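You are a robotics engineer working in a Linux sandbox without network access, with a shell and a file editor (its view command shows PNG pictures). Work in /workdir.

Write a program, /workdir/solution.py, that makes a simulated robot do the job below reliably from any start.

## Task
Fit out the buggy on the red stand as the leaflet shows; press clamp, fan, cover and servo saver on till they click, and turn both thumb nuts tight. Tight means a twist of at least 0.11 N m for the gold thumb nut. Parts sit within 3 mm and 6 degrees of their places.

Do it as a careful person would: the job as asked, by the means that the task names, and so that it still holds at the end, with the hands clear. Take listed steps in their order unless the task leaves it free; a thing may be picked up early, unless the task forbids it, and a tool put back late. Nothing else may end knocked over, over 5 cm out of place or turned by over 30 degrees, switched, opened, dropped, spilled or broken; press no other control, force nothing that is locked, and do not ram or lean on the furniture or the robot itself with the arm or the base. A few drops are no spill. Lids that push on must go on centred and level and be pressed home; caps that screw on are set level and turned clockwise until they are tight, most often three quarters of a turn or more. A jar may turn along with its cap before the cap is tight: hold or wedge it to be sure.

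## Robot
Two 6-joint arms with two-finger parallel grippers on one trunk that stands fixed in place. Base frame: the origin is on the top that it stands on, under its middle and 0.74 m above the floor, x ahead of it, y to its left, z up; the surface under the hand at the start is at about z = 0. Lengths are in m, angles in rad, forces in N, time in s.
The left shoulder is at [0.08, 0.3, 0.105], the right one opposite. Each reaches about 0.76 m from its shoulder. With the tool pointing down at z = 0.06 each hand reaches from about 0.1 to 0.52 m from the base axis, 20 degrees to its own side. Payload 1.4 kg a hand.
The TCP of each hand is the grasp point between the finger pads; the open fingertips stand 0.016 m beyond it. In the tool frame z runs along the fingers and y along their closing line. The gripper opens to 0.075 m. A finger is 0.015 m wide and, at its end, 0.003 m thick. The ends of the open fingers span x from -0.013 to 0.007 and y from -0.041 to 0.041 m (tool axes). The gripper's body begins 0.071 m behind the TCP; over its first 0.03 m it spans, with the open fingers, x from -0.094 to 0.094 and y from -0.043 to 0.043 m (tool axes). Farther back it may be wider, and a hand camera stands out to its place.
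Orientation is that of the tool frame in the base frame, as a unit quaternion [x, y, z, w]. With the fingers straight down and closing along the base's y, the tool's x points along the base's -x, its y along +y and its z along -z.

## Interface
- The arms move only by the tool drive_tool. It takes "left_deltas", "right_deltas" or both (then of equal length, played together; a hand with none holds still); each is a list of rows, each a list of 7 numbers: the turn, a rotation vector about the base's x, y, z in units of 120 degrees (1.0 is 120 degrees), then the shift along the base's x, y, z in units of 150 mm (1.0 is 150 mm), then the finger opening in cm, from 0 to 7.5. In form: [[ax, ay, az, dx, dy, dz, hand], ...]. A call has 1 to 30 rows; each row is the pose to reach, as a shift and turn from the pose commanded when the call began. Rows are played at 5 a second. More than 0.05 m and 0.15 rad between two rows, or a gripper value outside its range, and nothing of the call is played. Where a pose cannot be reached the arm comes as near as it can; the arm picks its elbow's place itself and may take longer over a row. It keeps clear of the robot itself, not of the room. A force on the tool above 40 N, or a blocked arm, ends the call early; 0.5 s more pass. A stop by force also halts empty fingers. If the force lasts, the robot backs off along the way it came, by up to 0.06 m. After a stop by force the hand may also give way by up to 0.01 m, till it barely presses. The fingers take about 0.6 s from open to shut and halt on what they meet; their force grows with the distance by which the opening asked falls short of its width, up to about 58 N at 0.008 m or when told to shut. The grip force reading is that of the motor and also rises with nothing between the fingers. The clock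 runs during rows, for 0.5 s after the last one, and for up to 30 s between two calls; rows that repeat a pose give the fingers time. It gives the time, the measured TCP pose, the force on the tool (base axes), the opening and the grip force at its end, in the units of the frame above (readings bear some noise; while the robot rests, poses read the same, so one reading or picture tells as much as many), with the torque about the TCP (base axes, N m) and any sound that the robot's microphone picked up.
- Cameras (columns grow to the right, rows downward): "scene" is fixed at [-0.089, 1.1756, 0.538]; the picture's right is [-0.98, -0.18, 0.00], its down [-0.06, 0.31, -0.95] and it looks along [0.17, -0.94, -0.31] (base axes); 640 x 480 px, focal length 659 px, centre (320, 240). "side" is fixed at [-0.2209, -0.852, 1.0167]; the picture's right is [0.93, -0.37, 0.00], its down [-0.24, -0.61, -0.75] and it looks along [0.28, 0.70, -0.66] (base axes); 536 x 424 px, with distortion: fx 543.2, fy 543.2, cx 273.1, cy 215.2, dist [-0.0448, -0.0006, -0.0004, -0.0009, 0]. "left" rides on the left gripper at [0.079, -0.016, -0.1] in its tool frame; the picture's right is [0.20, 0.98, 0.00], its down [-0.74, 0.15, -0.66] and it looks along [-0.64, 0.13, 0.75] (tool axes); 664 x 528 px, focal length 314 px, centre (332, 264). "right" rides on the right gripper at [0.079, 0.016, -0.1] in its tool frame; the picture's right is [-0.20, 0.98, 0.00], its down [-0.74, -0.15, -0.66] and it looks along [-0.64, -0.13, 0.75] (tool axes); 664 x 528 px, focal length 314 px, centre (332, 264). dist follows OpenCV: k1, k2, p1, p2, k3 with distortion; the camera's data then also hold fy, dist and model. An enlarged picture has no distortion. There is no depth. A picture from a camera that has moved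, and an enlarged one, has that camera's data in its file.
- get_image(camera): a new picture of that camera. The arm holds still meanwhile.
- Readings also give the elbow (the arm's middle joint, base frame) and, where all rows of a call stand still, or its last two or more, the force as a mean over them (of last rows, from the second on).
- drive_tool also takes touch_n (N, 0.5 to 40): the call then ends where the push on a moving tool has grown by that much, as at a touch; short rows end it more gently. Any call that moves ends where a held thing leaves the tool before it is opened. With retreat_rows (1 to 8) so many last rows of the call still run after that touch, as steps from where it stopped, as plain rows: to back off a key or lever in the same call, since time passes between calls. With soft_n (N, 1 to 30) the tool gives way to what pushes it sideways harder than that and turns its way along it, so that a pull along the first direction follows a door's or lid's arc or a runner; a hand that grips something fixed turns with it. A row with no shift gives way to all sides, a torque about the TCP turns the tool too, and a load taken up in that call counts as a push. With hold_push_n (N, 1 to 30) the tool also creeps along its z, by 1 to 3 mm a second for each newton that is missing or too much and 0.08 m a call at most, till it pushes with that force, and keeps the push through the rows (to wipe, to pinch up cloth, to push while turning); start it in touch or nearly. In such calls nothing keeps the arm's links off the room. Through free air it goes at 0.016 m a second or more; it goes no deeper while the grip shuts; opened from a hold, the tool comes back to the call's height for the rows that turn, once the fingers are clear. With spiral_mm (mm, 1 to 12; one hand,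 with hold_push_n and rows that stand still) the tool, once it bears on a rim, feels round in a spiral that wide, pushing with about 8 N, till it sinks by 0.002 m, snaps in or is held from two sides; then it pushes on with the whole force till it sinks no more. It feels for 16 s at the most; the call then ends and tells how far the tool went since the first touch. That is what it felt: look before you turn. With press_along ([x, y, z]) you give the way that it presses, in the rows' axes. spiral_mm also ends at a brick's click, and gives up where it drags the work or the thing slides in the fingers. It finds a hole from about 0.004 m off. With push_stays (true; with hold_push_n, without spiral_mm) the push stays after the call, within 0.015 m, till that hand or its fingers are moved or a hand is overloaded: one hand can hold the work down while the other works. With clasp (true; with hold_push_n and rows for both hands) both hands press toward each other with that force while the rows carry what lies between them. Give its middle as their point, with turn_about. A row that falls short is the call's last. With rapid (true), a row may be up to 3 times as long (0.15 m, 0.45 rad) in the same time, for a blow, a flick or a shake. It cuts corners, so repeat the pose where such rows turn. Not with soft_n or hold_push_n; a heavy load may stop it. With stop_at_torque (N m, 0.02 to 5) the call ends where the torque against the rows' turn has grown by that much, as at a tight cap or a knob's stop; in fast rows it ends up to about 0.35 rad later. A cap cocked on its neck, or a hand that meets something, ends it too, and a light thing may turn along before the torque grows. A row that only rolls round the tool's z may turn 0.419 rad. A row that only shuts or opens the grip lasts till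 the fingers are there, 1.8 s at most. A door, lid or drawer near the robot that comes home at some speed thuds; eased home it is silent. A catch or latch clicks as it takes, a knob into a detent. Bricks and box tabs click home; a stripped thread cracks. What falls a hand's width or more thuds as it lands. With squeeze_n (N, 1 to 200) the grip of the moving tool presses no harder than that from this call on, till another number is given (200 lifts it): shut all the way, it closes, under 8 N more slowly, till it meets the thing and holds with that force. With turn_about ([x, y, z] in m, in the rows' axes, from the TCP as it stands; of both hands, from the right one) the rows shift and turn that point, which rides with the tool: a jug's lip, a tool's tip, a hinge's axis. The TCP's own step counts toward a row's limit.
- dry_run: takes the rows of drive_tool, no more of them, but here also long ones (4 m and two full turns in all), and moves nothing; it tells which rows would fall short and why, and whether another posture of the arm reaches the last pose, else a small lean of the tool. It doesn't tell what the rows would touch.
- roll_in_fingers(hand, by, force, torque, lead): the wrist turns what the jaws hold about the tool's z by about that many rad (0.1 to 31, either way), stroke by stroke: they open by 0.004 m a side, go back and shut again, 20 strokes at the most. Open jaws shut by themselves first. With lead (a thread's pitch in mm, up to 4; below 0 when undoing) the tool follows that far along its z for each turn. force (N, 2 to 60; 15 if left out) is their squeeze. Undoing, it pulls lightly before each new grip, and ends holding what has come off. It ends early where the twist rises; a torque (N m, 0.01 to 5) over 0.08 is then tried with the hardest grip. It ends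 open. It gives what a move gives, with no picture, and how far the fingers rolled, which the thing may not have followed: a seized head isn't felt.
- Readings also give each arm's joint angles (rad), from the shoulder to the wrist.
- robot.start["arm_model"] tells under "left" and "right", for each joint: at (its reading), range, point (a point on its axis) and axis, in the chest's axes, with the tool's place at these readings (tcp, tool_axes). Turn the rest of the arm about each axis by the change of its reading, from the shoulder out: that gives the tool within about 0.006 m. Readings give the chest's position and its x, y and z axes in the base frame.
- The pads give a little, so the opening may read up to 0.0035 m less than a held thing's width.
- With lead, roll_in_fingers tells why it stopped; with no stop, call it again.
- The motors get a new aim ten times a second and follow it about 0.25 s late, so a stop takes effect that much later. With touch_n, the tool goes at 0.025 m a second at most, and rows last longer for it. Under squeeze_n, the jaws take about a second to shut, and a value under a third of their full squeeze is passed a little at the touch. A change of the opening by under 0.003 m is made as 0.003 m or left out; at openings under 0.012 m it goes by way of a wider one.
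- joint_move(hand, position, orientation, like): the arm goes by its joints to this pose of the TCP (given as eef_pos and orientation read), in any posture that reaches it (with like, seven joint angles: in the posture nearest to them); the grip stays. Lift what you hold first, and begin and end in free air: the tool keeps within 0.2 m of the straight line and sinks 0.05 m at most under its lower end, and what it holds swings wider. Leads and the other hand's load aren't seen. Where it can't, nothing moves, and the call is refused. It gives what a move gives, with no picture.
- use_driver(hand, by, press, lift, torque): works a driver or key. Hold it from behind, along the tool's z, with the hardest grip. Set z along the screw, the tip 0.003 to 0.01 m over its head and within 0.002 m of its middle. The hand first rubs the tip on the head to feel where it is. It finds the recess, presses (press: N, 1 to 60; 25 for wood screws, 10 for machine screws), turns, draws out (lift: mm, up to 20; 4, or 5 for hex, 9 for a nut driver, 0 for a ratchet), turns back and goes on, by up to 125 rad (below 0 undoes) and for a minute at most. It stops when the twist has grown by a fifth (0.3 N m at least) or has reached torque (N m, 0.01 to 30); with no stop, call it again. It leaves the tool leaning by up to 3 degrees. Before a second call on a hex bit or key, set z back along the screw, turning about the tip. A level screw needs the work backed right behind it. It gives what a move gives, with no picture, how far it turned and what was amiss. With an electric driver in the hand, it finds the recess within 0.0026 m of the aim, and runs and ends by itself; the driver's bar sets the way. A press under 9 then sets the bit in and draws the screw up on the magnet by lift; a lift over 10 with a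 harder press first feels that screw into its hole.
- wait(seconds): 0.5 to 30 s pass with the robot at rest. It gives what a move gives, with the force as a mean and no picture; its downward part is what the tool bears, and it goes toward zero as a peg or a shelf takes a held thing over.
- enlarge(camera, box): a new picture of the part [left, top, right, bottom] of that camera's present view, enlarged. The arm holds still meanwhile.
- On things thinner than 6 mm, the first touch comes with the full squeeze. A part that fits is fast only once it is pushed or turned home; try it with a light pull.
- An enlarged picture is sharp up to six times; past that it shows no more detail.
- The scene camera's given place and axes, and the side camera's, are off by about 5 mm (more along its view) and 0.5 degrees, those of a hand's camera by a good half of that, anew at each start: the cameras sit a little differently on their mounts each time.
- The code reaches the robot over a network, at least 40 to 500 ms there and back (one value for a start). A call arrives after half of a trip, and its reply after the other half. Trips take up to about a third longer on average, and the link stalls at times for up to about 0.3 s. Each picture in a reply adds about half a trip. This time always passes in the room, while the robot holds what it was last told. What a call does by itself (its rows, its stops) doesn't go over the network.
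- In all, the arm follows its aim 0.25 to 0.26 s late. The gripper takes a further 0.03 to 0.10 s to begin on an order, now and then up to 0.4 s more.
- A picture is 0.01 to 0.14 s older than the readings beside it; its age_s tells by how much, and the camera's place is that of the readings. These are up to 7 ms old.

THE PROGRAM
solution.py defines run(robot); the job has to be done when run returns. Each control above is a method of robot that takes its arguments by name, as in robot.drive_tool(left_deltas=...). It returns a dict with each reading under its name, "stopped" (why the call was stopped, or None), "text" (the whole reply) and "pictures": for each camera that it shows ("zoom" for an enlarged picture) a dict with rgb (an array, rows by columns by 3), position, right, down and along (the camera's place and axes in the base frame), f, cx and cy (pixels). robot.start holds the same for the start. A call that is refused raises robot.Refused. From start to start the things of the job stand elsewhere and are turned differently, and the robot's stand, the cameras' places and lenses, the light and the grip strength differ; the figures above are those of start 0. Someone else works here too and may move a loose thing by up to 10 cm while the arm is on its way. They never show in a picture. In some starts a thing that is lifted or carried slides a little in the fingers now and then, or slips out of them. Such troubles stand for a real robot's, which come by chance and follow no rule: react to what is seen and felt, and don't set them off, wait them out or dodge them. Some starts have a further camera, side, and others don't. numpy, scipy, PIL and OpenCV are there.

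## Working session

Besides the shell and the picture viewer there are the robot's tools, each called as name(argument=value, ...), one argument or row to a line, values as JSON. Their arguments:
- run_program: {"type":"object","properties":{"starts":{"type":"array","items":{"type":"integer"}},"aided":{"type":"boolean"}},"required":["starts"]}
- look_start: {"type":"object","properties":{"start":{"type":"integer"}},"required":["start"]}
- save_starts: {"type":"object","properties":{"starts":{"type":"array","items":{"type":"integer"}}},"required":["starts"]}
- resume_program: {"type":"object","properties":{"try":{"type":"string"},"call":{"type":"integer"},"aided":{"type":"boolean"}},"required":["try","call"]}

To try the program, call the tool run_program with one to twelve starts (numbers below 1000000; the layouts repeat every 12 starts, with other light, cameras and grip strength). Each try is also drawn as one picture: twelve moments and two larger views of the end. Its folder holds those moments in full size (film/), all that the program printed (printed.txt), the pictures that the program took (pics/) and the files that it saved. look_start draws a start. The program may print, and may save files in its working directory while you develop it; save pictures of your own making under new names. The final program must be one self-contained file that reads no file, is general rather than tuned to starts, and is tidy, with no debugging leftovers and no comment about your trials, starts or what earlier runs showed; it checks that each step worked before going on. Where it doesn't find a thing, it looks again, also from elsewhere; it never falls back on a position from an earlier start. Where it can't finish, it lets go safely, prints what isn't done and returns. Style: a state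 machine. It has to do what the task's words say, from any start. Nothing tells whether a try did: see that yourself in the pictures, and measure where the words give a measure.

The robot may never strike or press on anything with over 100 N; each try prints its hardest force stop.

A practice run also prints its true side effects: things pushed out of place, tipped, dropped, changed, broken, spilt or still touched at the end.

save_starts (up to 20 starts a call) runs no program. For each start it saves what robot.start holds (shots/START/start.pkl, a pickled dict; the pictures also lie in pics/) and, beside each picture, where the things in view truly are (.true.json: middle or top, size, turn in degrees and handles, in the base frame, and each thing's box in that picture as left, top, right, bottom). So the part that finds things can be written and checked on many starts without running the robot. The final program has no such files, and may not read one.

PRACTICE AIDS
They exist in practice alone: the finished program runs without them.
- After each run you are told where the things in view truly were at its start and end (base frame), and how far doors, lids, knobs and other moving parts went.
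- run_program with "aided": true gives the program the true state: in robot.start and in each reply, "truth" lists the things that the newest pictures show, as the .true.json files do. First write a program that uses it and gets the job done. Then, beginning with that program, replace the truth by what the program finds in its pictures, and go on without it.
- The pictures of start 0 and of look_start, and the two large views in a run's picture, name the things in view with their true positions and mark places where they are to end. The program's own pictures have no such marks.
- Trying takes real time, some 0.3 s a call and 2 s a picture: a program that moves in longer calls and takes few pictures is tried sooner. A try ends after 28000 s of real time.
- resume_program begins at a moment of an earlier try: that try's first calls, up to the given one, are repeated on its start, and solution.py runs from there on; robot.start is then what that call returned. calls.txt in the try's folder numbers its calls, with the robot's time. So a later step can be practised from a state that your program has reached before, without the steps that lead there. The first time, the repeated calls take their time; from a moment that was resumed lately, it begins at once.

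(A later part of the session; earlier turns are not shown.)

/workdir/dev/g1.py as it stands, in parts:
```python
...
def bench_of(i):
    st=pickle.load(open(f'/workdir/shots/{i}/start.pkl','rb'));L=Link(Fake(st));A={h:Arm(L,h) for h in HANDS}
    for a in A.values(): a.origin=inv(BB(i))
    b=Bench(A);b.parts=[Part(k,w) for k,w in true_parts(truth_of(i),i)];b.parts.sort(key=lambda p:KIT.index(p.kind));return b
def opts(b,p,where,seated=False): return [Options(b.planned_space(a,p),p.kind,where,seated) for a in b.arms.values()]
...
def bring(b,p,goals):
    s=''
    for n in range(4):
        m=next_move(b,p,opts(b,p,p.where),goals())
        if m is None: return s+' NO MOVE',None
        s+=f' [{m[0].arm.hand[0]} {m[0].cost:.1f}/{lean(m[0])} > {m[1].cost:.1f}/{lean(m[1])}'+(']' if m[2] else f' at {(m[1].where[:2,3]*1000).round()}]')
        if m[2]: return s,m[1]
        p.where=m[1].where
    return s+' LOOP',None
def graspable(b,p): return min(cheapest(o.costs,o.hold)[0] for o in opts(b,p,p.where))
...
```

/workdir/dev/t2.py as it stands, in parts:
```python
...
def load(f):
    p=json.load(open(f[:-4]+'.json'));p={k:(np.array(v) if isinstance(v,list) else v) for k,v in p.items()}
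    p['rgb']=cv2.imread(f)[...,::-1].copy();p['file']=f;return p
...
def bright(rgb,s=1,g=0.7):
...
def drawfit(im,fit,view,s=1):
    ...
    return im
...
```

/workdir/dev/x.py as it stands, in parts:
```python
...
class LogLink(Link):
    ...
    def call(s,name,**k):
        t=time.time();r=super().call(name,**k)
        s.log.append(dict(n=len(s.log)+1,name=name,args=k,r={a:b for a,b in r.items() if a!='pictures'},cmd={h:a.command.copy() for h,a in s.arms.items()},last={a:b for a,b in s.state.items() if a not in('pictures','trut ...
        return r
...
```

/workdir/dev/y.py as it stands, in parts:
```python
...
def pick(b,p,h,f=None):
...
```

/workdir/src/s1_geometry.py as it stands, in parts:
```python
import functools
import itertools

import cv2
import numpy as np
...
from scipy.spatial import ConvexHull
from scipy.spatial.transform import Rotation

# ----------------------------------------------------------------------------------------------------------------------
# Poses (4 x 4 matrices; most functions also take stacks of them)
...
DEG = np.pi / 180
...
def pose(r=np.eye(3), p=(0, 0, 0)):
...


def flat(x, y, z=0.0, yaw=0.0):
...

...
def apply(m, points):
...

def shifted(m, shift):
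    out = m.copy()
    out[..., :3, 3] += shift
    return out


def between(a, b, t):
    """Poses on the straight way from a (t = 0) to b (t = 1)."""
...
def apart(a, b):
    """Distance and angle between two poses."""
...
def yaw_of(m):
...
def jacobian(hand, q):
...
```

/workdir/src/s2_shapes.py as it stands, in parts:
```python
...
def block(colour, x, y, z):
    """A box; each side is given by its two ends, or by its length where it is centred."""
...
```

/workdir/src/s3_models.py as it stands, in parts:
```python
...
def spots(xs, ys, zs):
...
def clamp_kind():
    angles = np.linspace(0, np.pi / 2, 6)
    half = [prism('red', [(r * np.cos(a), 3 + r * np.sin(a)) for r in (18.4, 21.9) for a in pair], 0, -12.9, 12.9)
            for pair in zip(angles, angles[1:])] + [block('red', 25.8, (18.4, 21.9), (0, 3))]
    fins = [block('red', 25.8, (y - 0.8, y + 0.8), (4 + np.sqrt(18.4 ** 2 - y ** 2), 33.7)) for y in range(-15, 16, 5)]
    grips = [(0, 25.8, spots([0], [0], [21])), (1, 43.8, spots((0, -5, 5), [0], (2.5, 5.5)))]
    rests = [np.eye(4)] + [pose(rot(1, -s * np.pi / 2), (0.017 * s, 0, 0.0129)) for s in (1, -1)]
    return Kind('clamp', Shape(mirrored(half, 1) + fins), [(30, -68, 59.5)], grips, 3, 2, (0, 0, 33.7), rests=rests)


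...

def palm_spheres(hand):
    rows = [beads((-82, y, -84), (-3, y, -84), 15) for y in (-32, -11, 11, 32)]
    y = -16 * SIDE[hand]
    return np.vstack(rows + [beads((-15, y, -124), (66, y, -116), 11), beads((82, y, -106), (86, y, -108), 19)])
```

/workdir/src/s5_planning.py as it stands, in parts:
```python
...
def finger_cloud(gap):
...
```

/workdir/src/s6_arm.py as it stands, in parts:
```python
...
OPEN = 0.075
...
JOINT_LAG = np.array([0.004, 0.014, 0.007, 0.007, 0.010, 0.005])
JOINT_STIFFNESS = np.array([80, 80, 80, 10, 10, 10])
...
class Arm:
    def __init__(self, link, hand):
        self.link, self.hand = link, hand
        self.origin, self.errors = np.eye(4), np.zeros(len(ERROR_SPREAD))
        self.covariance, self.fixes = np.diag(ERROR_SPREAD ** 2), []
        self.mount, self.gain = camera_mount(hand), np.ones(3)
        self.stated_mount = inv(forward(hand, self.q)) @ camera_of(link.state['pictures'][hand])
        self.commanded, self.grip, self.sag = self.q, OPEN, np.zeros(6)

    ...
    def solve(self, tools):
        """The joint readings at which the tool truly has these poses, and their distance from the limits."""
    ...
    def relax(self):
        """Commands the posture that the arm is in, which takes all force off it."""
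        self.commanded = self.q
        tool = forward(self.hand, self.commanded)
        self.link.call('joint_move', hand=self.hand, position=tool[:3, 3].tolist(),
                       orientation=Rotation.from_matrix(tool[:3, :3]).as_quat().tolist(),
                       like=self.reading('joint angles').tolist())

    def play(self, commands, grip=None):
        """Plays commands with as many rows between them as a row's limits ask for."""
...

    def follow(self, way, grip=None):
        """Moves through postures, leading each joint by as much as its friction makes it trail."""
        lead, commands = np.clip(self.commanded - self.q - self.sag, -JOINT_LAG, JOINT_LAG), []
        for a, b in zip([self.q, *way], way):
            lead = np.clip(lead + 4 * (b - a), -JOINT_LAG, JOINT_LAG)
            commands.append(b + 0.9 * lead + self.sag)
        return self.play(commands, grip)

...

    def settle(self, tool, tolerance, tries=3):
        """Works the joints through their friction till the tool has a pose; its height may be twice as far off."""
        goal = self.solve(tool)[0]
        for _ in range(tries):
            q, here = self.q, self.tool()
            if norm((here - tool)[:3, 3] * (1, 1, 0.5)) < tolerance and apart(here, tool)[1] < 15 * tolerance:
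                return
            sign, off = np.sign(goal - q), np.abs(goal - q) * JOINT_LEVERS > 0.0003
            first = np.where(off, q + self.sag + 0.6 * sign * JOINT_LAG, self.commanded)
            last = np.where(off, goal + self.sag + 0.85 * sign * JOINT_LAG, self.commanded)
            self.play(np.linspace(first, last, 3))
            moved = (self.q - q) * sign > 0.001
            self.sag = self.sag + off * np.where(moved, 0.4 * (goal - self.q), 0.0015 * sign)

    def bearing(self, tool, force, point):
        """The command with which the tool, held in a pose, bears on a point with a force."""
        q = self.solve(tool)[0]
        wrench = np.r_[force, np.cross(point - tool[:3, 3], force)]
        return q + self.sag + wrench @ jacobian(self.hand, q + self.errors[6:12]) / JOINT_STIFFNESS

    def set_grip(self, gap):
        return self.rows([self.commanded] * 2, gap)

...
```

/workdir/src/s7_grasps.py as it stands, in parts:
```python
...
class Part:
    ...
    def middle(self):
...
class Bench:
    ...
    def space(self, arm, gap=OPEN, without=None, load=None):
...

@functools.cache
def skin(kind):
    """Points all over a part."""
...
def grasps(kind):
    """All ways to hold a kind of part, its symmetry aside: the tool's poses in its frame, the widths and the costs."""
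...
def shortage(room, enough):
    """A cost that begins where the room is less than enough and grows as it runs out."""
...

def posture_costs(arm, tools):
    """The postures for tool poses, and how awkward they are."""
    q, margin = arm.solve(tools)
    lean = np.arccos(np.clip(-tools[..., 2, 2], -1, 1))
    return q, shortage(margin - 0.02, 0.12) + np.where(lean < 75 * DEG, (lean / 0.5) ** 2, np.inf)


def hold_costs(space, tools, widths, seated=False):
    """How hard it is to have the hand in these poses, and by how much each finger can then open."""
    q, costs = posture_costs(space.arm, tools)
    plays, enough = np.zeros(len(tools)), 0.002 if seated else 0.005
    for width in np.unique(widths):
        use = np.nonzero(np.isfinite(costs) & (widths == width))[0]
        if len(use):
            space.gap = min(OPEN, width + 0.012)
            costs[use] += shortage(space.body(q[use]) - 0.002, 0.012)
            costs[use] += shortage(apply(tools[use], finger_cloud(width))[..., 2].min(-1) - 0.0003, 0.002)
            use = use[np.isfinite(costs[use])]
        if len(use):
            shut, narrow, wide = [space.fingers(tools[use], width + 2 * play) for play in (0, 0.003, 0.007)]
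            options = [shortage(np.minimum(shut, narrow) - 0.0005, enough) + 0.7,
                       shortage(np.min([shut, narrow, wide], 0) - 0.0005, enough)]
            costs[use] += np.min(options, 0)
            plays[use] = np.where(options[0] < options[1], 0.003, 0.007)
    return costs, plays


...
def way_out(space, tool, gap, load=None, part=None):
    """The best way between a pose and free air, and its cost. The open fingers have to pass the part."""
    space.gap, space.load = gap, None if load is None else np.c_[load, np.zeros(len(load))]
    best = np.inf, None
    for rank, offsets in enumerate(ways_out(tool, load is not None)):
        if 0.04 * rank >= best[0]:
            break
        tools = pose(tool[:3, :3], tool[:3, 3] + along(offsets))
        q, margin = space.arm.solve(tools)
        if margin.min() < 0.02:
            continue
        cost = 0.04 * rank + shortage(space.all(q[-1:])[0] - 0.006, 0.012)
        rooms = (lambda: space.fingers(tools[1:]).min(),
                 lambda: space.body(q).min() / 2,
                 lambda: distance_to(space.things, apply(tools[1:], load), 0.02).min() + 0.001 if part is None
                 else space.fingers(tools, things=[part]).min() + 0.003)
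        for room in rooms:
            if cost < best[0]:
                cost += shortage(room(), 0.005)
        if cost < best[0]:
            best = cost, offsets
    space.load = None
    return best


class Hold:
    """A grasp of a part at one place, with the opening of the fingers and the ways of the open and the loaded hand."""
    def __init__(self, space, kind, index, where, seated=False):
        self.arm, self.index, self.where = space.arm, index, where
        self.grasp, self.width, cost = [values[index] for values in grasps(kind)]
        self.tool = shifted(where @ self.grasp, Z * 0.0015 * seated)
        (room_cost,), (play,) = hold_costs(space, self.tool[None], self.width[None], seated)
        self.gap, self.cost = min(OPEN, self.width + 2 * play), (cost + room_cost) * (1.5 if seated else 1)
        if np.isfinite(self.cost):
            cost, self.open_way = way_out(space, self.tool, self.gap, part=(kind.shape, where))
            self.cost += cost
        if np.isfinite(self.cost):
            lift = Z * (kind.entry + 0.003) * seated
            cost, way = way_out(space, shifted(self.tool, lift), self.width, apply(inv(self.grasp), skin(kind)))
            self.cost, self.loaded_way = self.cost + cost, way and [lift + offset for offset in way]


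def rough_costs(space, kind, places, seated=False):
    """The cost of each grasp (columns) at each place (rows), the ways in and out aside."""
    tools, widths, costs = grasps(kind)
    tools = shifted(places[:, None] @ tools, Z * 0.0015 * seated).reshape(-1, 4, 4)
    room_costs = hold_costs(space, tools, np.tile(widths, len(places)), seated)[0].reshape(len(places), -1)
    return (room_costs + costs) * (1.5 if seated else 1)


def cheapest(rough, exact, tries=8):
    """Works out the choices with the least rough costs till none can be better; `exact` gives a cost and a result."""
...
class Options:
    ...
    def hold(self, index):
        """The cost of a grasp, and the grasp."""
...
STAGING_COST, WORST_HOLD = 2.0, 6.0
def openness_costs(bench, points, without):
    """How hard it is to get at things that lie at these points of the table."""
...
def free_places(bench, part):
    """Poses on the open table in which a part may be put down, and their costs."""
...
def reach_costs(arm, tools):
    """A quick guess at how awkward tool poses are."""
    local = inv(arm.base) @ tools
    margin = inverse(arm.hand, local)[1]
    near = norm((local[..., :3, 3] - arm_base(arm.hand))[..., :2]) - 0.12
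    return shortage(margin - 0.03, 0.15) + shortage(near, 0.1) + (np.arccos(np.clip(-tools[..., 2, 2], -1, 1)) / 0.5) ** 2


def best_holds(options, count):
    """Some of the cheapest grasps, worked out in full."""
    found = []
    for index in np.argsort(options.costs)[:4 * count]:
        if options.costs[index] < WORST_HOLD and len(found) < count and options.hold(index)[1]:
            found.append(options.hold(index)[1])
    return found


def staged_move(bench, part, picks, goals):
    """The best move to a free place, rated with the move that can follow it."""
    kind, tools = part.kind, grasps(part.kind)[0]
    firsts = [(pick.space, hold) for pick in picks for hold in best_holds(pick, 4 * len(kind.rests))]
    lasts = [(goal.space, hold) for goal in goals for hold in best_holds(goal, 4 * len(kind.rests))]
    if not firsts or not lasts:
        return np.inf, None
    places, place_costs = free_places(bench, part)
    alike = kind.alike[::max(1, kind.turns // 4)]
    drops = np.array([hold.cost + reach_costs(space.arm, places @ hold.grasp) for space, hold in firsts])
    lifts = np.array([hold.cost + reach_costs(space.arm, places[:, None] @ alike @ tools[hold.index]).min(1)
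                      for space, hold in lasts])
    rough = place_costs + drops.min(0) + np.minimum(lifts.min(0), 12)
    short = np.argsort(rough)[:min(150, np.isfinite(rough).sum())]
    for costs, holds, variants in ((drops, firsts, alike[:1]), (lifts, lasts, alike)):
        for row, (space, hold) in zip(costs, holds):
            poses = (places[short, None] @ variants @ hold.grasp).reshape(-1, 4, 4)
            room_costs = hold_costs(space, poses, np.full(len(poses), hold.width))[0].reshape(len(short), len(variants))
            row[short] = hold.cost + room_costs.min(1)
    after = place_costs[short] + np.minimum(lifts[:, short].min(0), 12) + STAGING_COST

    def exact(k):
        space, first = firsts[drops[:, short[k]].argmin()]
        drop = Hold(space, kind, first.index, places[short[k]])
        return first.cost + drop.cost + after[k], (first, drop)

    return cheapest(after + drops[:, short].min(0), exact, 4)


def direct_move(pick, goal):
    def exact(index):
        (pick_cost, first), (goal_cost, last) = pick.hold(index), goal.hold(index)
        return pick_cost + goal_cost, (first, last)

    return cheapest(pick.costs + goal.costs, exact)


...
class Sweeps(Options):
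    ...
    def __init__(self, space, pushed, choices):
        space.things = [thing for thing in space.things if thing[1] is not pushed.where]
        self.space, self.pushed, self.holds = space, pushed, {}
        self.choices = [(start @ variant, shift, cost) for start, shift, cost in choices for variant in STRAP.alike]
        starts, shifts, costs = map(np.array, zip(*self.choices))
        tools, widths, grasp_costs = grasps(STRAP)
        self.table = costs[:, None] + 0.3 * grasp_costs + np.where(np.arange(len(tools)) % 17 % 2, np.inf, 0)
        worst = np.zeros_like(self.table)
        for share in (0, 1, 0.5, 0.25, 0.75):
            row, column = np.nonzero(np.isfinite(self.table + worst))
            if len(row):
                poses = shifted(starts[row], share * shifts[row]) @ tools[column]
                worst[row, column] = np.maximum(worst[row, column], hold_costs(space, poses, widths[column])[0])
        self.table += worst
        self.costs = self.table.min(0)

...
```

View /workdir/start0/pics/000_side.png

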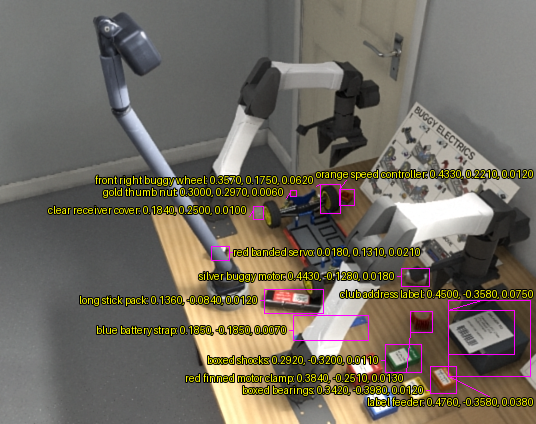

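```bash
cd /workdir; kill 2858; cat runs/012_start7/out.txt | cut -c1-220 | head -12; cat runs/010_start7/out.txt | head -20 | cut -c1-200; python - <<'E'
import pickle
L=pickle.load(open('runs/012_start7/log.pkl','rb'))
for e in L:
    if e and e['name']=='drive_tool' and 'spiral_mm' in e['args']:
        print(e['r'].keys());print(e['r']['text']);break
E
```

```text
cost 0.0
 inspect speed controller 0.82 [ 2.6 -0.9 -2.   5.6 -2.8 -8.3]
grip (array([-0.0005, -0.0005, -0.001 ]), 0) 0.0333 52.9 [-0.5 -0.7  2. ]
in hand 0.66 [ 0.  -0.  -2.8 -4.1 -8.7 -6.6] gap 0.0333
buggy 0.87 [ 0.8  1.  -0.1 -1.6  1.5  3.1]
spiral [ 2.3 -0.1  4.2 -1.9 -4.   5.8] [  1.4  -3.5   3.3   5.8 -52.7   7.9] [ 2.  -0.4  6.2] 17.2 9.5 ['the left tool went since the first touch: [-0.0013, -0.0016, -0.0007]']
   resync [  1.7  -2.8   3.7   9.2 -55.2   7.9] [-0.6  0.2  0.9] [-0.  1. -0.  1.  4. -0.] 0.9
spiral [ 2.4  1.3  4.6  0.9 -1.4  6. ] [  4.4   0.1   4.3 -53.2 -18.6   1.3] [-2.3 -2.2  3.8] 17.3 10.7 ['the left tool went since the first touch: [0.0017, -0.0018, 0.0001]']
   resync [  4.   -0.9   4.6 -57.5 -18.3   0.5] [ 0.8 -0.6  1. ] [ 1.  2. -0. -1. -4. -0.] 0.8
spiral [-0.7  1.7  4.2 -0.5  1.   4.5] [ 0.4 -4.5  1.9 17.5 -4.4 16.3] [-2.2  2.3  3.7] 17.3 10.6 ['the left tool went since the first touch: [0.0009, -0.004, -0.0016]']
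   resync [-0.1 -3.   2.4 20.2 -3.1 19.1] [ 1.9 -0.6  1.6] [-3.  1.  0. -3.  2.  0.] 0.9
spiral [-3.7  1.3  4.3 -1.6  2.1 -8. ] [  0.2  -4.9   1.8  17.1 -15.4  -3.4] [2.  1.  5.4] 16.9 10.5 ['the left tool went since the first touch: [0.004, -0.0041, -0.0021]']
mount 0.6741559904206166
left 0 0.89 [  1.1   5.   -0.7  12.8  -7.4 -33.7]
left 1 0.89 [-0.6  0.7  0.2  0.   3.4 -4.5]
left 2 0.79 [-2.2  3.   0.6  7.4  8.2  3.6]
left 3 0.74 [-2.1  0.2 -0.5  5.3  4.8 -4.1]
left 4 0.78 [ 0.7 -1.5  0.9 -6.2  2.7  8.3]
left 5 0.85 [ 0.2 -0.5 -1.   2.8 -0.2  1.1]
0 0 err [ 1.  -0.2  0.2] want [12.1 -5.9  7.  -5.7  2.1 15.7] miss [-0.7 -5.6  6.3 -2.8 -1.   3.8] d [  3.3 -19.6  13.3  -9.8   9.    8.8] F [2.3 0.7 0.5]
0 1 err [0.  0.7 0.5] want [-0.7 -5.6  6.3 -2.8 -1.   3.8] miss [ 2.7  3.7 -1.2  1.3  7.4 -3.4] d [  6.7 -11.3   6.8  -7.1  -3.1   3.5] F [2.4 0.3 1.4]
0 2 err [-0.5  0.8 -0.7] want [ 2.7  3.7 -1.2  1.3  7.4 -3.4] miss [-5.8 -3.7 -0.  -2.  -2.9  1.7] d [ 3.4 11.2 -6.6  4.2 10.3 -3.1] F [-1.7 -0.1 -0.1]
0 3 err [ 0.   0.6 -0.5] want [-5.8 -3.7 -0.  -2.  -2.9  1.7] miss [-0.6 -2.5  0.1 -0.   1.9 -3.2] d [ -2.3 -17.5  -6.5  -8.8  -6.4   2.8] F [ 1.2 -0.3 -0.2]
0 4 err [ 0.2 -0.7  0.8] want [-0.6 -2.5  0.1 -0.   1.9 -3.2] miss [ 0.3  3.   0.7  0.  -2.3  5.6] d [ -1.4 -13.3  -5.9  -8.8  10.4  -0. ] F [-0.4  0.2 -0.8]
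1 0 err [-1.7  1.9 -2.5] want [-36.6  71.4 -71.1   3.   -2.3 -31.3] miss [-6.  -5.1 -6.5 -0.   0.2 -7.2] d [ -8.    8.2 -13.1   5.2  -8.2 -10. ] F [-2.1  0.6 -1.2]
1 1 err [ 0.  -0.8  0.2] want [-6.  -5.1 -6.5 -0.   0.2 -7.2] miss [ 2.7  1.7 -0.8  1.1  0.4  4.7] d [ -2.4 -15.6 -10.6   6.3  -8.   -1.7] F [ 2.3  0.3 -0.1]
1 2 err [-0.4  0.3  0.2] want [ 2.7  1.7 -0.8  1.1  0.4  4.7] miss [-1.   0.9 -0.1 -1.5  0.2 -0.2] d [  3.3  12.4 -10.   11.3  -8.2   5.7] F [-0.5 -0.3 -0.5]
1 3 err [-0.1 -0.4 -0.9] want [-1.   0.9 -0.1 -1.5  0.2 -0.2] miss [ 2.5 -5.8  1.6 -2.1  0.6 -2.3] d [-1.7  6.8 -8.2 -4.  -7.9  3.6] F [-3.  -0.1 -1.6]
1 4 err [0.2 0.7 0.7] want [ 2.5 -5.8  1.6 -2.1  0.6 -2.3] miss [-1.9  4.8 -1.6  2.1  1.5 -0. ] d [  3.1 -13.6   3.2  -0.8  -7.   -4.2] F [ 3.3 -0.3  0.8]
2 0 err [ 1.3 -1.7  2.3] want [ 19.6 -55.2  48.6  12.3   1.5  21.5] miss [ 2.8  4.2  6.4 -1.3 -4.2  7.2] d [  6.9 -11.7  10.4  10.8   7.4  13. ] F [ 0.7 -0.2  1. ]
2 1 err [ 0.5  0.3 -1.3] want [ 2.8  4.2  6.4 -1.3 -4.2  7.2] miss [-0.7 -7.1  1.1  0.7  0.4 -2.7] d [  4.8   7.1   8.3  -1.8 -10.1   6.7] F [-0.5  0.  -0.1]
2 2 err [-0.2  0.6 -0. ] want [-0.7 -7.1  1.1  0.7  0.4 -2.7] miss [-1.6  2.9 -2.6  2.   1.6  0.5] d [  3.9 -14.5   5.1  -0.5  -8.9  -1.5] F [ 1.6 -0.8 -0.6]
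dict_keys(['stopped', 'text', 'clock', 'left_eef_pos', 'left_orientation', 'left_force', 'left_mean force', 'left_wrist_torque', 'left_opening', 'left_gripper_force', 'left_joint angles', 'left_elbow', 'right_eef_pos', 'right_orientation', 'right_force', 'right_mean force', 'right_wrist_torque', 'right_opening', 'right_gripper_force', 'right_joint angles', 'right_elbow', "left joints allow a turn about the tool's z of", 'the left tool went since the first touch', 'chest position', 'chest axes'])
clock: 89.6
left_eef_pos: [0.3548, 0.2764, 0.0674]
left_orientation: [0.715, 0.699, 0.019, -0.005]
left_force: [2.0, -0.4, 6.2]
left_mean force: [-0.05, -1.34, 5.05]
left_wrist_torque: [-0.1, -0.11, 0.03]
left_opening: 0.0333
left_gripper_force: 52.5
left_joint angles: [0.246, 0.129, 0.0, 1.927, 1.075, 1.607, -1.347]
left_elbow: [0.1119, 0.287, 0.3672]
right_eef_pos: [0.2218, -0.5069, 0.3838]
right_orientation: [0.386, 0.798, -0.205, 0.416]
right_force: [-0.5, -0.2, 0.1]
right_mean force: [0.18, 0.06, 0.0]
right_wrist_torque: [0.03, -0.03, 0.03]
right_opening: 0.0751
right_gripper_force: 0.0
right_joint angles: [-0.904, -0.316, 0.0, 1.204, 1.29, 1.574, -0.005]
right_elbow: [0.022, -0.2509, 0.3561]
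left joints allow a turn about the tool's z of: [0.698, -3.665]
the left tool went since the first touch: [-0.0013, -0.0016, -0.0007]
chest position: [-0.0001, 0.0, 0.1051]
chest axes: [[1.0, 0.0, 0.0001], [0.0, 1.0, 0.0001], [-0.0001, -0.0001, 1.0]]bash: kill: (2858) - No such process
```

```bash
cd /workdir; python - <<'E'
import re
s=open('src/s6_arm.py').read()
old=s[s.index("    def follow(self, way, grip=None):"):s.index("    def settle(")]
new='''    def follow(self, way, grip=None, push=0):
        """Moves through postures, leading each joint by as much as its friction makes it trail."""
        lead, commands = np.clip(self.commanded - self.q - self.sag - self.push, -JOINT_LAG, JOINT_LAG), []
        for a, b in zip([self.q, *way], way):
            lead = np.clip(lead + 4 * (b - a), -JOINT_LAG, JOINT_LAG)
            commands.append(b + 0.9 * lead + self.sag + self.bearing(b, Z * self.weight))
        pushes, self.push = np.linspace(self.push, push + np.zeros(6), len(way) + 1)[1:], push + np.zeros(6)
        return self.play(commands + pushes, grip)

    def glide(self, tools, step=0.012, grip=None, force=None, point=None):
        """Moves the tool on straight lines through some poses, by `step` a row, and builds up a force at a point."""
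        way = []
        for a, b in zip([self.tool(), *tools], tools):
            distance, angle = apart(a, b)
            way += list(between(a, b, np.linspace(0, 1, int(max(distance, 0.15 * angle) / step) + 2)[1:]))
        way = self.solve(np.array(way))[0]
        return self.follow(way, grip, 0 if force is None else self.bearing(way[-1], force, point))

'''
s=s.replace(old,new)
s=s.replace("lead, commands = np.clip(self.commanded - self.q - self.sag - self.push, -JOINT_LAG, JOINT_LAG), []","lead, commands = np.clip(self.commanded - self.q - self.offset(self.q) - self.push, -JOINT_LAG, JOINT_LAG), []")
s=s.replace("commands.append(b + 0.9 * lead + self.sag + self.bearing(b, Z * self.weight))","commands.append(b + 0.9 * lead + self.offset(b))")
old=s[s.index("    def bearing(self"):s.index("    def set_grip")]
new='''    def bearing(self, q, force, point=None):
        """How far the joints' commands have to lie beyond a posture for the tool to bear on a point with a force."""
        lever = np.zeros(3) if point is None else point - self.tool(q)[:3, 3]
        return np.r_[force, np.cross(lever, force)] @ jacobian(self.hand, q + self.errors[6:12]) / JOINT_STIFFNESS

    def offset(self, q):
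        """What is added to a command to bear the load, and for the sag that has been found in this posture."""
        return self.sag + self.bearing(q, Z * self.weight)

'''
s=s.replace(old,new)
s=s.replace("first = np.where(off, q + self.sag + 0.6 * sign * JOINT_LAG, self.commanded)","first = np.where(off, q + self.offset(q) + 0.6 * sign * JOINT_LAG, self.commanded)")
s=s.replace("last = np.where(off, goal + self.sag + 0.85 * sign * JOINT_LAG, self.commanded)","last = np.where(off, goal + self.offset(q) + 0.85 * sign * JOINT_LAG, self.commanded)")
s=s.replace("self.commanded, self.grip, self.sag = self.q, OPEN, np.zeros(6)","self.commanded, self.grip, self.weight = self.q, OPEN, 0.0\n        self.sag, self.push = np.zeros(6), np.zeros(6)")
s=s.replace("""        self.commanded = self.q
        tool = forward""","""        self.commanded, self.push = self.q, np.zeros(6)
        tool = forward""")
open('src/s6_arm.py','w').write(s)
s=open('dev/x.py').read()
s=s.replace("a.command.copy()","a.commanded.copy()")
open('dev/x.py','w').write(s)
s=open('src/s1_geometry.py').read()
s=s.replace("from scipy.spatial.transform import Rotation\n","from scipy.spatial.transform import Rotation\nfrom devlog import note, show  # DEV\n")
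open('src/s1_geometry.py','w').write(s)
E
cat > src/devlog.py <<'E'
"""development log: note() goes to out.txt in the run's folder, show() saves a fit"""
import numpy as np, time, sys
F=None;LINK=None;T0=time.time();PICS=True
def fmt(v):
    if isinstance(v,np.ndarray): return '['+' '.join(fmt(x) for x in v)+']'
    if isinstance(v,(float,np.floating)): return f'{v:.2f}'.rstrip('0').rstrip('.') if abs(v)<3 else f'{v:.1f}'
    return str(v)
def count(): return len(LINK.log) if LINK else 0
def note(*a):
    if F: print(count(),f'{time.time()-T0:.0f}s',*map(fmt,a),file=F,flush=True)
def show(fit,tag=''):
    if F and F is not sys.stdout and PICS and fit.matches:
        import cv2
        from t2 import drawfit,bright
        v=fit.matches[-1][0].view
        cv2.imwrite(f'fit{count():04d}{tag.replace(" ","_")}.jpg',drawfit(bright(v.rgb),fit,v),[1,80])
E
grep -n "sag" src/s6_arm.py
```

```text
81:        self.sag, self.push = np.zeros(6), np.zeros(6)
228:            self.sag = self.sag + off * np.where(moved, 0.4 * (goal - self.q), 0.0015 * sign)
236:        """What is added to a command to bear the load, and for the sag that has been found in this posture."""
237:        return self.sag + self.bearing(q, Z * self.weight)
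```

```bash
cd /workdir; python - <<'E'
s=open('src/s1_geometry.py').read()
s=s.replace('''def shifted(m, shift):''','''def covariance_in(frame, spread):
    """The covariance of a step whose spread is given in another frame, which has this pose."""
    r = frame[:3, :3]
    change = np.block([[r, np.cross(frame[:3, 3], r.T).T], [0 * r, r]]) * spread
    return change @ change.T


def shifted(m, shift):''')
open('src/s1_geometry.py','w').write(s)

s=open('src/s7_grasps.py').read()
old=s[s.index("def best_holds("):s.index("def staged_move(")]
new='''def best_holds(options, count=4):
    """Some of the cheapest grasps that also serve on the open table, for each way that the part can lie there."""
    tools, widths, _ = grasps(options.kind)
    found = {}
    for rest in options.kind.rests:
        lowest = apply(rest @ tools, finger_cloud(widths.max()))[..., 2].min(-1)
        costs = options.costs + lean_costs(rest @ tools) + shortage(lowest - 0.0003, 0.002)
        usable = (index for index in np.argsort(costs)[:4 * count] if np.isfinite(costs[index]) and options.hold(index)[1])
        found.update({index: options.hold(index)[1] for index in itertools.islice(usable, count)})
    return list(found.values())


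'''
s=s.replace(old,new)
s=s.replace("best_holds(pick, 4 * len(kind.rests))","best_holds(pick)").replace("best_holds(goal, 4 * len(kind.rests))","best_holds(goal)")
s=s.replace('''def posture_costs(arm, tools):
    """The postures for tool poses, and how awkward they are."""
    q, margin = arm.solve(tools)
    lean = np.arccos(np.clip(-tools[..., 2, 2], -1, 1))
    return q, shortage(margin - 0.02, 0.12) + np.where(lean < 75 * DEG, (lean / 0.5) ** 2, np.inf)
''','''def lean_costs(tools):
    lean = np.arccos(np.clip(-tools[..., 2, 2], -1, 1))
    return np.where(lean < 75 * DEG, (lean / 0.5) ** 2, np.inf)
''')
s=s.replace('''    q, costs = posture_costs(space.arm, tools)
''','''    q, margin = space.arm.solve(tools)
    costs = shortage(margin - 0.02, 0.12) + lean_costs(tools) * (3 if seated else 1)
''')
s=s.replace("shortage(near, 0.1) + (np.arccos(np.clip(-tools[..., 2, 2], -1, 1)) / 0.5) ** 2","shortage(near, 0.1) + lean_costs(tools)")
s=s.replace("""    rough = place_costs + drops.min(0) + np.minimum(lifts.min(0), 12)
""","""    detour = 12 if openness_costs(bench, part.middle[None], part)[0] > 3 else np.inf
    rough = place_costs + drops.min(0) + np.minimum(lifts.min(0), detour)
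""").replace("np.minimum(lifts[:, short].min(0), 12)","np.minimum(lifts[:, short].min(0), detour)")
s=s.replace("self.space, self.pushed, self.holds = space, pushed, {}","self.space, self.kind, self.pushed, self.holds = space, STRAP, pushed, {}")
open('src/s7_grasps.py','w').write(s)
E
cat > dev/g3.py <<'E'
from g1 import *
for i in eval(sys.argv[1]):
    b=bench_of(i);K=eval(sys.argv[2])
    for p in b.parts:
        if p.kind is K:
            t=time.time();r,h=bring(b,p,lambda:opts(b,p,K.seats[0],True));print(i,r,h and (h.index,(h.grasp[:3,3]*1000).round()),f'{time.time()-t:.0f}s',flush=True);break
        p.where=p.kind.seats[0]
E
export OMP_NUM_THREADS=1; (python dev/g3.py "[0,1,2,4,5]" CLAMP & python dev/g3.py "[7,8,9,10,11]" CLAMP; wait)
```

```text
7  NO MOVE None 4s
0  NO MOVE None 6s
1  [r 2.4/42 > 7.0/48 at [  30. -230.]] [l 0.0/0 > 1.0/0] (np.int64(70), array([ 0.,  0., 18.])) 2s
8  [l 10.9/54 > 1.9/36 at [  5. 245.]] [l 0.0/0 > 1.1/0] (np.int64(70), array([ 0.,  0., 18.])) 5s
9  [r 1.0/0 > 0.3/0 at [ 177. -172.]] [l 10.9/54 > 2.1/36 at [  80. -255.]] [r 0.0/0 > 1.0/0] (np.int64(70), array([ 0.,  0., 18.])) 5s
2  [r 0.9/0 > 0.0/0 at [ 183. -247.]] [r 4.0/42 > 7.0/48 at [ 180. -230.]] [r 0.0/0 > 1.0/0] (np.int64(70), array([ 0.,  0., 18.])) 7s
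10  [r 3.8/42 > 2.5/42 at [-254. -186.]] [r 2.4/42 > 7.0/48 at [-220. -155.]] [r 0.0/0 > 1.0/0] (np.int64(70), array([ 0.,  0., 18.])) 4s
4  [r 0.1/6 > 0.0/6 at [-254. -186.]] [r 2.4/42 > 7.0/48 at [-245.   70.]] [l 0.0/0 > 1.1/0] (np.int64(70), array([ 0.,  0., 18.])) 5s
11  [r 0.0/0 > 0.0/0 at [ -62. -255.]] [r 2.6/42 > 7.0/48 at [   5. -280.]] [r 0.0/0 > 1.0/0] (np.int64(70), array([ 0.,  0., 18.])) 4s
5  [l 0.0/0 > 0.0/0 at [-204. -274.]] [r 2.5/42 > 7.0/48 at [-220. -280.]] [l 0.5/0 > 1.0/0] (np.int64(70), array([ 0.,  0., 18.])) 6s
```

```bash
cd /workdir; python - <<'E'
s=open('src/s7_grasps.py').read()
s=s.replace('''def best_holds(options, count=4):''','''def resting(kind, where):
    """The pose on the table that lies nearest to a given one."""
    rest = kind.rests[np.argmax(kind.rests[:, 2, :3] @ where[2, :3])]
    turned = flat(0, 0, 0, yaw_of(where @ inv(rest))) @ rest
    return shifted(turned, (apply(where, kind.shape.middle) - apply(turned, kind.shape.middle)) * (1, 1, 0))


def release_poses(kind, places, grasp):
    """A part that is turned over is let go on an edge, where it rights itself, so that the hand need not lean so far."""
    if len(kind.rests) == 1:
        return places
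    tools = places @ grasp
    lean = np.arctan2(-tools[..., 2, 0], -tools[..., 2, 2])
    tipped = tools @ pose(rot(1, np.sign(lean) * np.clip(np.abs(lean) - 25 * DEG, 0, 18 * DEG))) @ inv(grasp)
    return shifted(tipped, -Z * apply(tipped, kind.shape.corners)[..., 2].min(-1, keepdims=True))


def best_holds(options, count=4):''')
old=s[s.index("        lowest = apply(rest @ tools"):s.index("        usable = (")]
s=s.replace(old,'''        poses = release_poses(options.kind, rest, tools) @ tools
        lowest = apply(poses, finger_cloud(widths.max()))[..., 2].min(-1)
        costs = options.costs + lean_costs(poses) + shortage(lowest - 0.0003, 0.002)
''')
old=s[s.index("    kind, tools = part.kind, grasps(part.kind)[0]"):s.index("def direct_move(")]
new='''    kind = part.kind
    firsts = [(pick.space, hold) for pick in picks for hold in best_holds(pick)]
    lasts = [(goal.space, hold) for goal in goals for hold in best_holds(goal)]
    if not firsts or not lasts:
        return np.inf, None
    places, place_costs = free_places(bench, part)
    releases = [release_poses(kind, places, hold.grasp)[:, None] for _, hold in firsts]
    variants = [places[:, None] @ kind.alike[::max(1, kind.turns // 4)]] * len(lasts)
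    visits = list(zip(firsts + lasts, releases + variants))
    detour = 12 if openness_costs(bench, part.middle[None], part)[0] > 3 else np.inf

    def rated(costs, among):
        drops, lifts = costs[:len(firsts)], costs[len(firsts):]
        return drops, place_costs[among] + np.minimum(lifts.min(0), detour) + STAGING_COST

    drops, after = rated(np.array([hold.cost + reach_costs(space.arm, poses @ hold.grasp).min(1)
                                   for (space, hold), poses in visits]), slice(None))
    rough = drops.min(0) + after
    short = np.argsort(rough)[:min(150, np.isfinite(rough).sum())]
    drops, after = rated(np.array([hold.cost + hold_costs(space, poses[short] @ hold.grasp, hold.width)[0].min(1)
                                   for (space, hold), poses in visits]), short)

    def exact(k):
        row = drops[:, k].argmin()
        space, first = firsts[row]
        drop = Hold(space, kind, first.index, releases[row][short[k], 0])
        return first.cost + drop.cost + after[k], (first, drop)

    return cheapest(drops.min(0) + after, exact, 4)


'''
s=s.replace(old,new)
s=s.replace('''    q, margin = space.arm.solve(tools)
    costs = shortage(margin - 0.02, 0.12) + lean''','''    shape = tools.shape[:-2]
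    tools, widths = tools.reshape(-1, 4, 4), np.broadcast_to(widths, shape).ravel()
    q, margin = space.arm.solve(tools)
    costs = shortage(margin - 0.02, 0.12) + lean''')
s=s.replace("    return costs, plays\n","    return costs.reshape(shape), plays.reshape(shape)\n")
s=s.replace("(room_cost,), (play,) = hold_costs(space, self.tool[None], self.width[None], seated)","room_cost, play = hold_costs(space, self.tool, self.width, seated)")
s=s.replace('''    tools = shifted(places[:, None] @ tools, Z * 0.0015 * seated).reshape(-1, 4, 4)
    room_costs = hold_costs(space, tools, np.tile(widths, len(places)), seated)[0].reshape(len(places), -1)
''','''    room_costs = hold_costs(space, shifted(places[:, None] @ tools, Z * 0.0015 * seated), widths, seated)[0]
''')
open('src/s7_grasps.py','w').write(s)
s=open('src/s3_models.py').read()
s=s.replace("(1, 43.8, spots((0, -5, 5), [0], (2.5, 5.5)))","(1, 43.8, spots((0, -5, 5), [0], (3.5, 6.5)))")
open('src/s3_models.py','w').write(s)
E
export OMP_NUM_THREADS=1; (python dev/g3.py "[0,1,2,4,5]" CLAMP & python dev/g3.py "[7,8,9,10,11]" CLAMP; wait)
```

```text
7  NO MOVE None 7s
0  [r 7.4/36 > 1.9/36 at [ 181. -160.]] [r 0.6/18 > 0.4/0] (np.int64(117), array([ 0.,  0., 22.])) 14s
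1  [r 1.6/36 > 1.6/36 at [  25. -230.]] [l 0.2/12 > 1.2/6] (np.int64(69), array([-1.,  0., 19.])) 6s
8  [r 2.0/30 > 2.6/42 at [-174.   45.]] [r 1.2/24 > 1.8/6] (np.int64(163), array([-6.,  0., 19.])) 16s
2  NO MOVE None 5s
9  NO MOVE None 5s
4  NO MOVE None 4s
10  NO MOVE None 3s
5  NO MOVE None 5s
11  NO MOVE None 4s
```

```bash
cd /workdir; python - <<'E'
s=open('src/s7_grasps.py').read()
s=s.replace('''    lasts = [(goal.space, hold) for goal in goals for hold in best_holds(goal)]
''','''    lasts = [(goal.space, hold) for goal in goals for hold in best_holds(goal) + turnovers(kind)]
''')
s=s.replace("    detour = 12 if openness_costs(bench, part.middle[None], part)[0] > 3 else np.inf\n","").replace("np.minimum(lifts.min(0), detour)","lifts.min(0)")
s=s.replace('''def staged_move(''','''def turnovers(kind):
    """The slanting grasps with which a part can be turned over, rated with the moves that are then still to come."""
    if len(kind.rests) == 1:
        return []
    return [types.SimpleNamespace(grasp=tool, width=width, cost=10) for tool, width, cost in zip(*grasps(kind))
            if cost < 0.1 and abs(tool[1, 1]) > 0.9 and np.cos(52 * DEG) < -tool[2, 2] < np.cos(38 * DEG)]


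def staged_move(''')
open('src/s7_grasps.py','w').write(s)
s=open('src/s1_geometry.py').read()
s=s.replace("import itertools\n","import itertools\nimport types\n")
open('src/s1_geometry.py','w').write(s)
s=open('dev/g1.py').read()
s=s.replace("p.where=m[1].where\n","p.where=resting(p.kind,m[1].where)\n")
open('dev/g1.py','w').write(s)
E
export OMP_NUM_THREADS=1; (python dev/g3.py "[0,1,2,4,5]" CLAMP & python dev/g3.py "[7,8,9,10,11]" CLAMP; wait)
```

```text
0  [r 7.4/36 > 1.9/36 at [ 181. -160.]] [r 0.2/0 > 0.4/0] (np.int64(117), array([ 0.,  0., 22.])) 13s
7  [l 0.0/6 > 0.0/6 at [ 188. -115.]] [l 1.6/36 > 1.8/36 at [ 179. -126.]] [l 0.3/0 > 0.4/0] (np.int64(117), array([ 0.,  0., 22.])) 13s
1  [r 1.6/36 > 1.6/36 at [  25. -230.]] [l 0.2/0 > 0.4/0] (np.int64(117), array([ 0.,  0., 22.])) 6s
8  [r 2.0/30 > 2.6/42 at [-174.   45.]] [l 0.3/0 > 0.7/0] (np.int64(211), array([-5.,  0., 22.])) 10s
2  NO MOVE None 7s
9  NO MOVE None 5s
4  [r 0.1/6 > 0.0/6 at [ 183. -222.]] [r 1.9/36 > 1.6/36 at [ 181. -159.]] [r 0.2/0 > 0.4/0] (np.int64(117), array([ 0.,  0., 22.])) 9s
10  [r 4.1/42 > 1.1/25 at [ 176. -177.]] [l 2.2/42 > 1.1/30 at [156. -75.]] [r 0.3/0 > 0.4/0] (np.int64(117), array([ 0.,  0., 22.])) 9s
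5  NO MOVE None 4s
11  [r 0.0/6 > 0.0/6 at [ 188. -220.]] [r 1.7/36 > 1.6/36 at [ 181. -159.]] [r 0.2/0 > 0.4/0] (np.int64(117), array([ 0.,  0., 22.])) 14s
```

```bash
cd /workdir; cat > dev/g4.py <<'E'
from g1 import *
import s7_grasps as S
i=int(sys.argv[1]);b=bench_of(i);b.parts[0].where=MOTOR.seats[0];p=b.parts[1]
picks=opts(b,p,p.where);goals=opts(b,p,CLAMP.seats[0],True)
for pk in picks:
    print(pk.space.arm.hand,np.sort(pk.costs)[:5],[(h.index,round(h.cost,1),lean(h)) for h in best_holds(pk)])
print(len(turnovers(CLAMP)))
oc=S.cheapest
def ch(r,e,t=8):
    if len(r)>20 and len(r)<=150: print('rough',np.sort(r)[:8],[round(e(k)[0],1) for k in np.argsort(r)[:16]])
    return oc(r,e,t)
S.cheapest=ch
print(staged_move(b,p,picks,goals)[0])
E
export OMP_NUM_THREADS=1; for i in 2 9 5; do python dev/g4.py $i 2>&1 | sed 's/np.int64//g;s/np.float64//g'; done
```

```text
left [1.9383 2.2508 2.2808 2.4396 2.4619] [((90), (2.5), 30), ((278), (2.9), 30), ((137), (2.8), 30), ((89), (3.6), 24), ((49), (2.6), 36), ((142), (2.7), 42), ((189), (2.7), 42), ((237), (3.1), 36)]
right [0.8177 0.8191 0.8755 0.9238 0.9797] [((293), (3.9), 18), ((199), (8.6), 18), ((58), (6.7), 18), ((152), (5.1), 18), ((55), (0.9), 0), ((56), (1.0), 6), ((196), (1.0), 0), ((149), (1.0), 0)]
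4
rough [inf inf inf inf inf inf inf inf] [(inf), (inf), (inf), (inf), (inf), (inf), (inf), (inf), (inf), (inf), (inf), (inf), (inf), (inf), (inf), (inf)]
inf
left [9.7842    inf    inf    inf    inf] []
right [0.0439 0.2939 0.3125 0.3564 0.3564] [((56), (2.3), 6), ((103), (1.7), 6), ((150), (3.1), 6), ((197), (1.7), 6), ((196), (1.0), 0)]
4
rough [inf inf inf inf inf inf inf inf] [(inf), (inf), (inf), (inf), (inf), (inf), (inf), (inf), (inf), (inf), (inf), (inf), (inf), (inf), (inf), (inf)]
inf
left [0.     0.0439 0.0439 0.1755 0.25  ] [((85), (0.0), 0), ((84), (0.2), 6), ((86), (0.0), 6), ((132), (0.3), 0), ((50), (1.1), 30), ((97), (1.4), 30), ((191), (1.4), 30), ((238), (1.4), 30)]
right [1.0966 1.3522 1.4091 1.4091 1.4091] [((50), (1.1), 30), ((97), (1.4), 30), ((191), (1.4), 30), ((238), (1.4), 30)]
4
rough [inf inf inf inf inf inf inf inf] [(inf), (inf), (inf), (inf), (inf), (inf), (inf), (inf), (inf), (inf), (inf), (inf), (inf), (inf), (inf), (inf)]
inf
```

```bash
cd /workdir; python - <<'E'
s=open('src/s7_grasps.py').read()
s=s.replace('''def hold_costs(''','''def table_costs(hand, tools):
    """The cost of the hand's lean and of its nearness to the table."""
    palm = palm_spheres(hand)
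    heights = [tools[..., 2, :3] @ points.T + tools[..., 2, 3:] for points in (palm[:, :3], finger_cloud(0.03)[::2])]
    return (lean_costs(tools) + shortage((heights[0] - palm[:, 3]).min(-1) - 0.002, 0.012)
            + shortage(heights[1].min(-1) - 0.0003, 0.002))


def hold_costs(''',1)
s=s.replace("shortage(near, 0.1) + lean_costs(tools)","shortage(near, 0.1) + table_costs(arm.hand, tools)")
old=s[s.index("        poses = release_poses(options.kind"):s.index("        usable = (")]
s=s.replace(old,"        costs = options.costs + table_costs(options.space.arm.hand, release_poses(options.kind, rest, tools) @ tools)\n")
s=s.replace('''    tools, widths, _ = grasps(options.kind)
    found = {}''','''    tools, found = grasps(options.kind)[0], {}''')
open('src/s7_grasps.py','w').write(s)
s=open('src/s3_models.py').read()
s=s.replace("def palm_spheres(hand):","@functools.cache\ndef palm_spheres(hand):")
open('src/s3_models.py','w').write(s)
E
export OMP_NUM_THREADS=1; (python dev/g3.py "[0,1,2,4,5]" CLAMP & python dev/g3.py "[7,8,9,10,11]" CLAMP; wait)| sed 's/np.int64//g;s/np.float64//g'
```

```text
7  [l 0.0/6 > 0.0/6 at [ 188. -115.]] [l 1.6/36 > 1.8/36 at [ 179. -126.]] [l 0.3/0 > 0.4/0] ((117), array([ 0.,  0., 22.])) 10s
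0  [r 7.4/36 > 1.9/36 at [ 181. -160.]] [r 0.2/0 > 0.4/0] ((117), array([ 0.,  0., 22.])) 12s
1  [r 1.6/36 > 1.6/36 at [  25. -230.]] [l 0.2/0 > 0.4/0] ((117), array([ 0.,  0., 22.])) 5s
8  [r 2.0/30 > 2.6/42 at [-174.   45.]] [l 0.3/0 > 0.7/0] ((211), array([-5.,  0., 22.])) 11s
2  [r 0.9/0 > 0.0/0 at [  77. -213.]] [r 2.1/42 > 1.1/30 at [ 181. -185.]] [r 0.2/0 > 0.4/0] ((117), array([ 0.,  0., 22.])) 9s
9  [r 1.0/0 > 0.3/0 at [ 177. -138.]] [r 1.6/36 > 1.6/36 at [ 181. -159.]] [r 0.2/0 > 0.4/0] ((117), array([ 0.,  0., 22.])) 10s
4  [r 0.1/6 > 0.0/6 at [ 183. -222.]] [r 1.9/36 > 1.6/36 at [ 181. -159.]] [r 0.2/0 > 0.4/0] ((117), array([ 0.,  0., 22.])) 9s
10  [r 4.1/42 > 1.1/25 at [ 176. -177.]] [l 2.2/42 > 1.1/30 at [156. -75.]] [r 0.3/0 > 0.4/0] ((117), array([ 0.,  0., 22.])) 9s
5  [l 0.0/0 > 0.0/0 at [-137. -245.]] [l 1.6/36 > 1.6/36 at [-166. -278.]] [l 0.2/0 > 0.4/0] ((117), array([ 0.,  0., 22.])) 9s
11  [r 0.0/0 > 0.0/0 at [ 183. -272.]] [r 2.1/42 > 1.3/30 at [  10. -255.]] [r 0.2/0 > 0.4/0] ((117), array([ 0.,  0., 22.])) 10s
```

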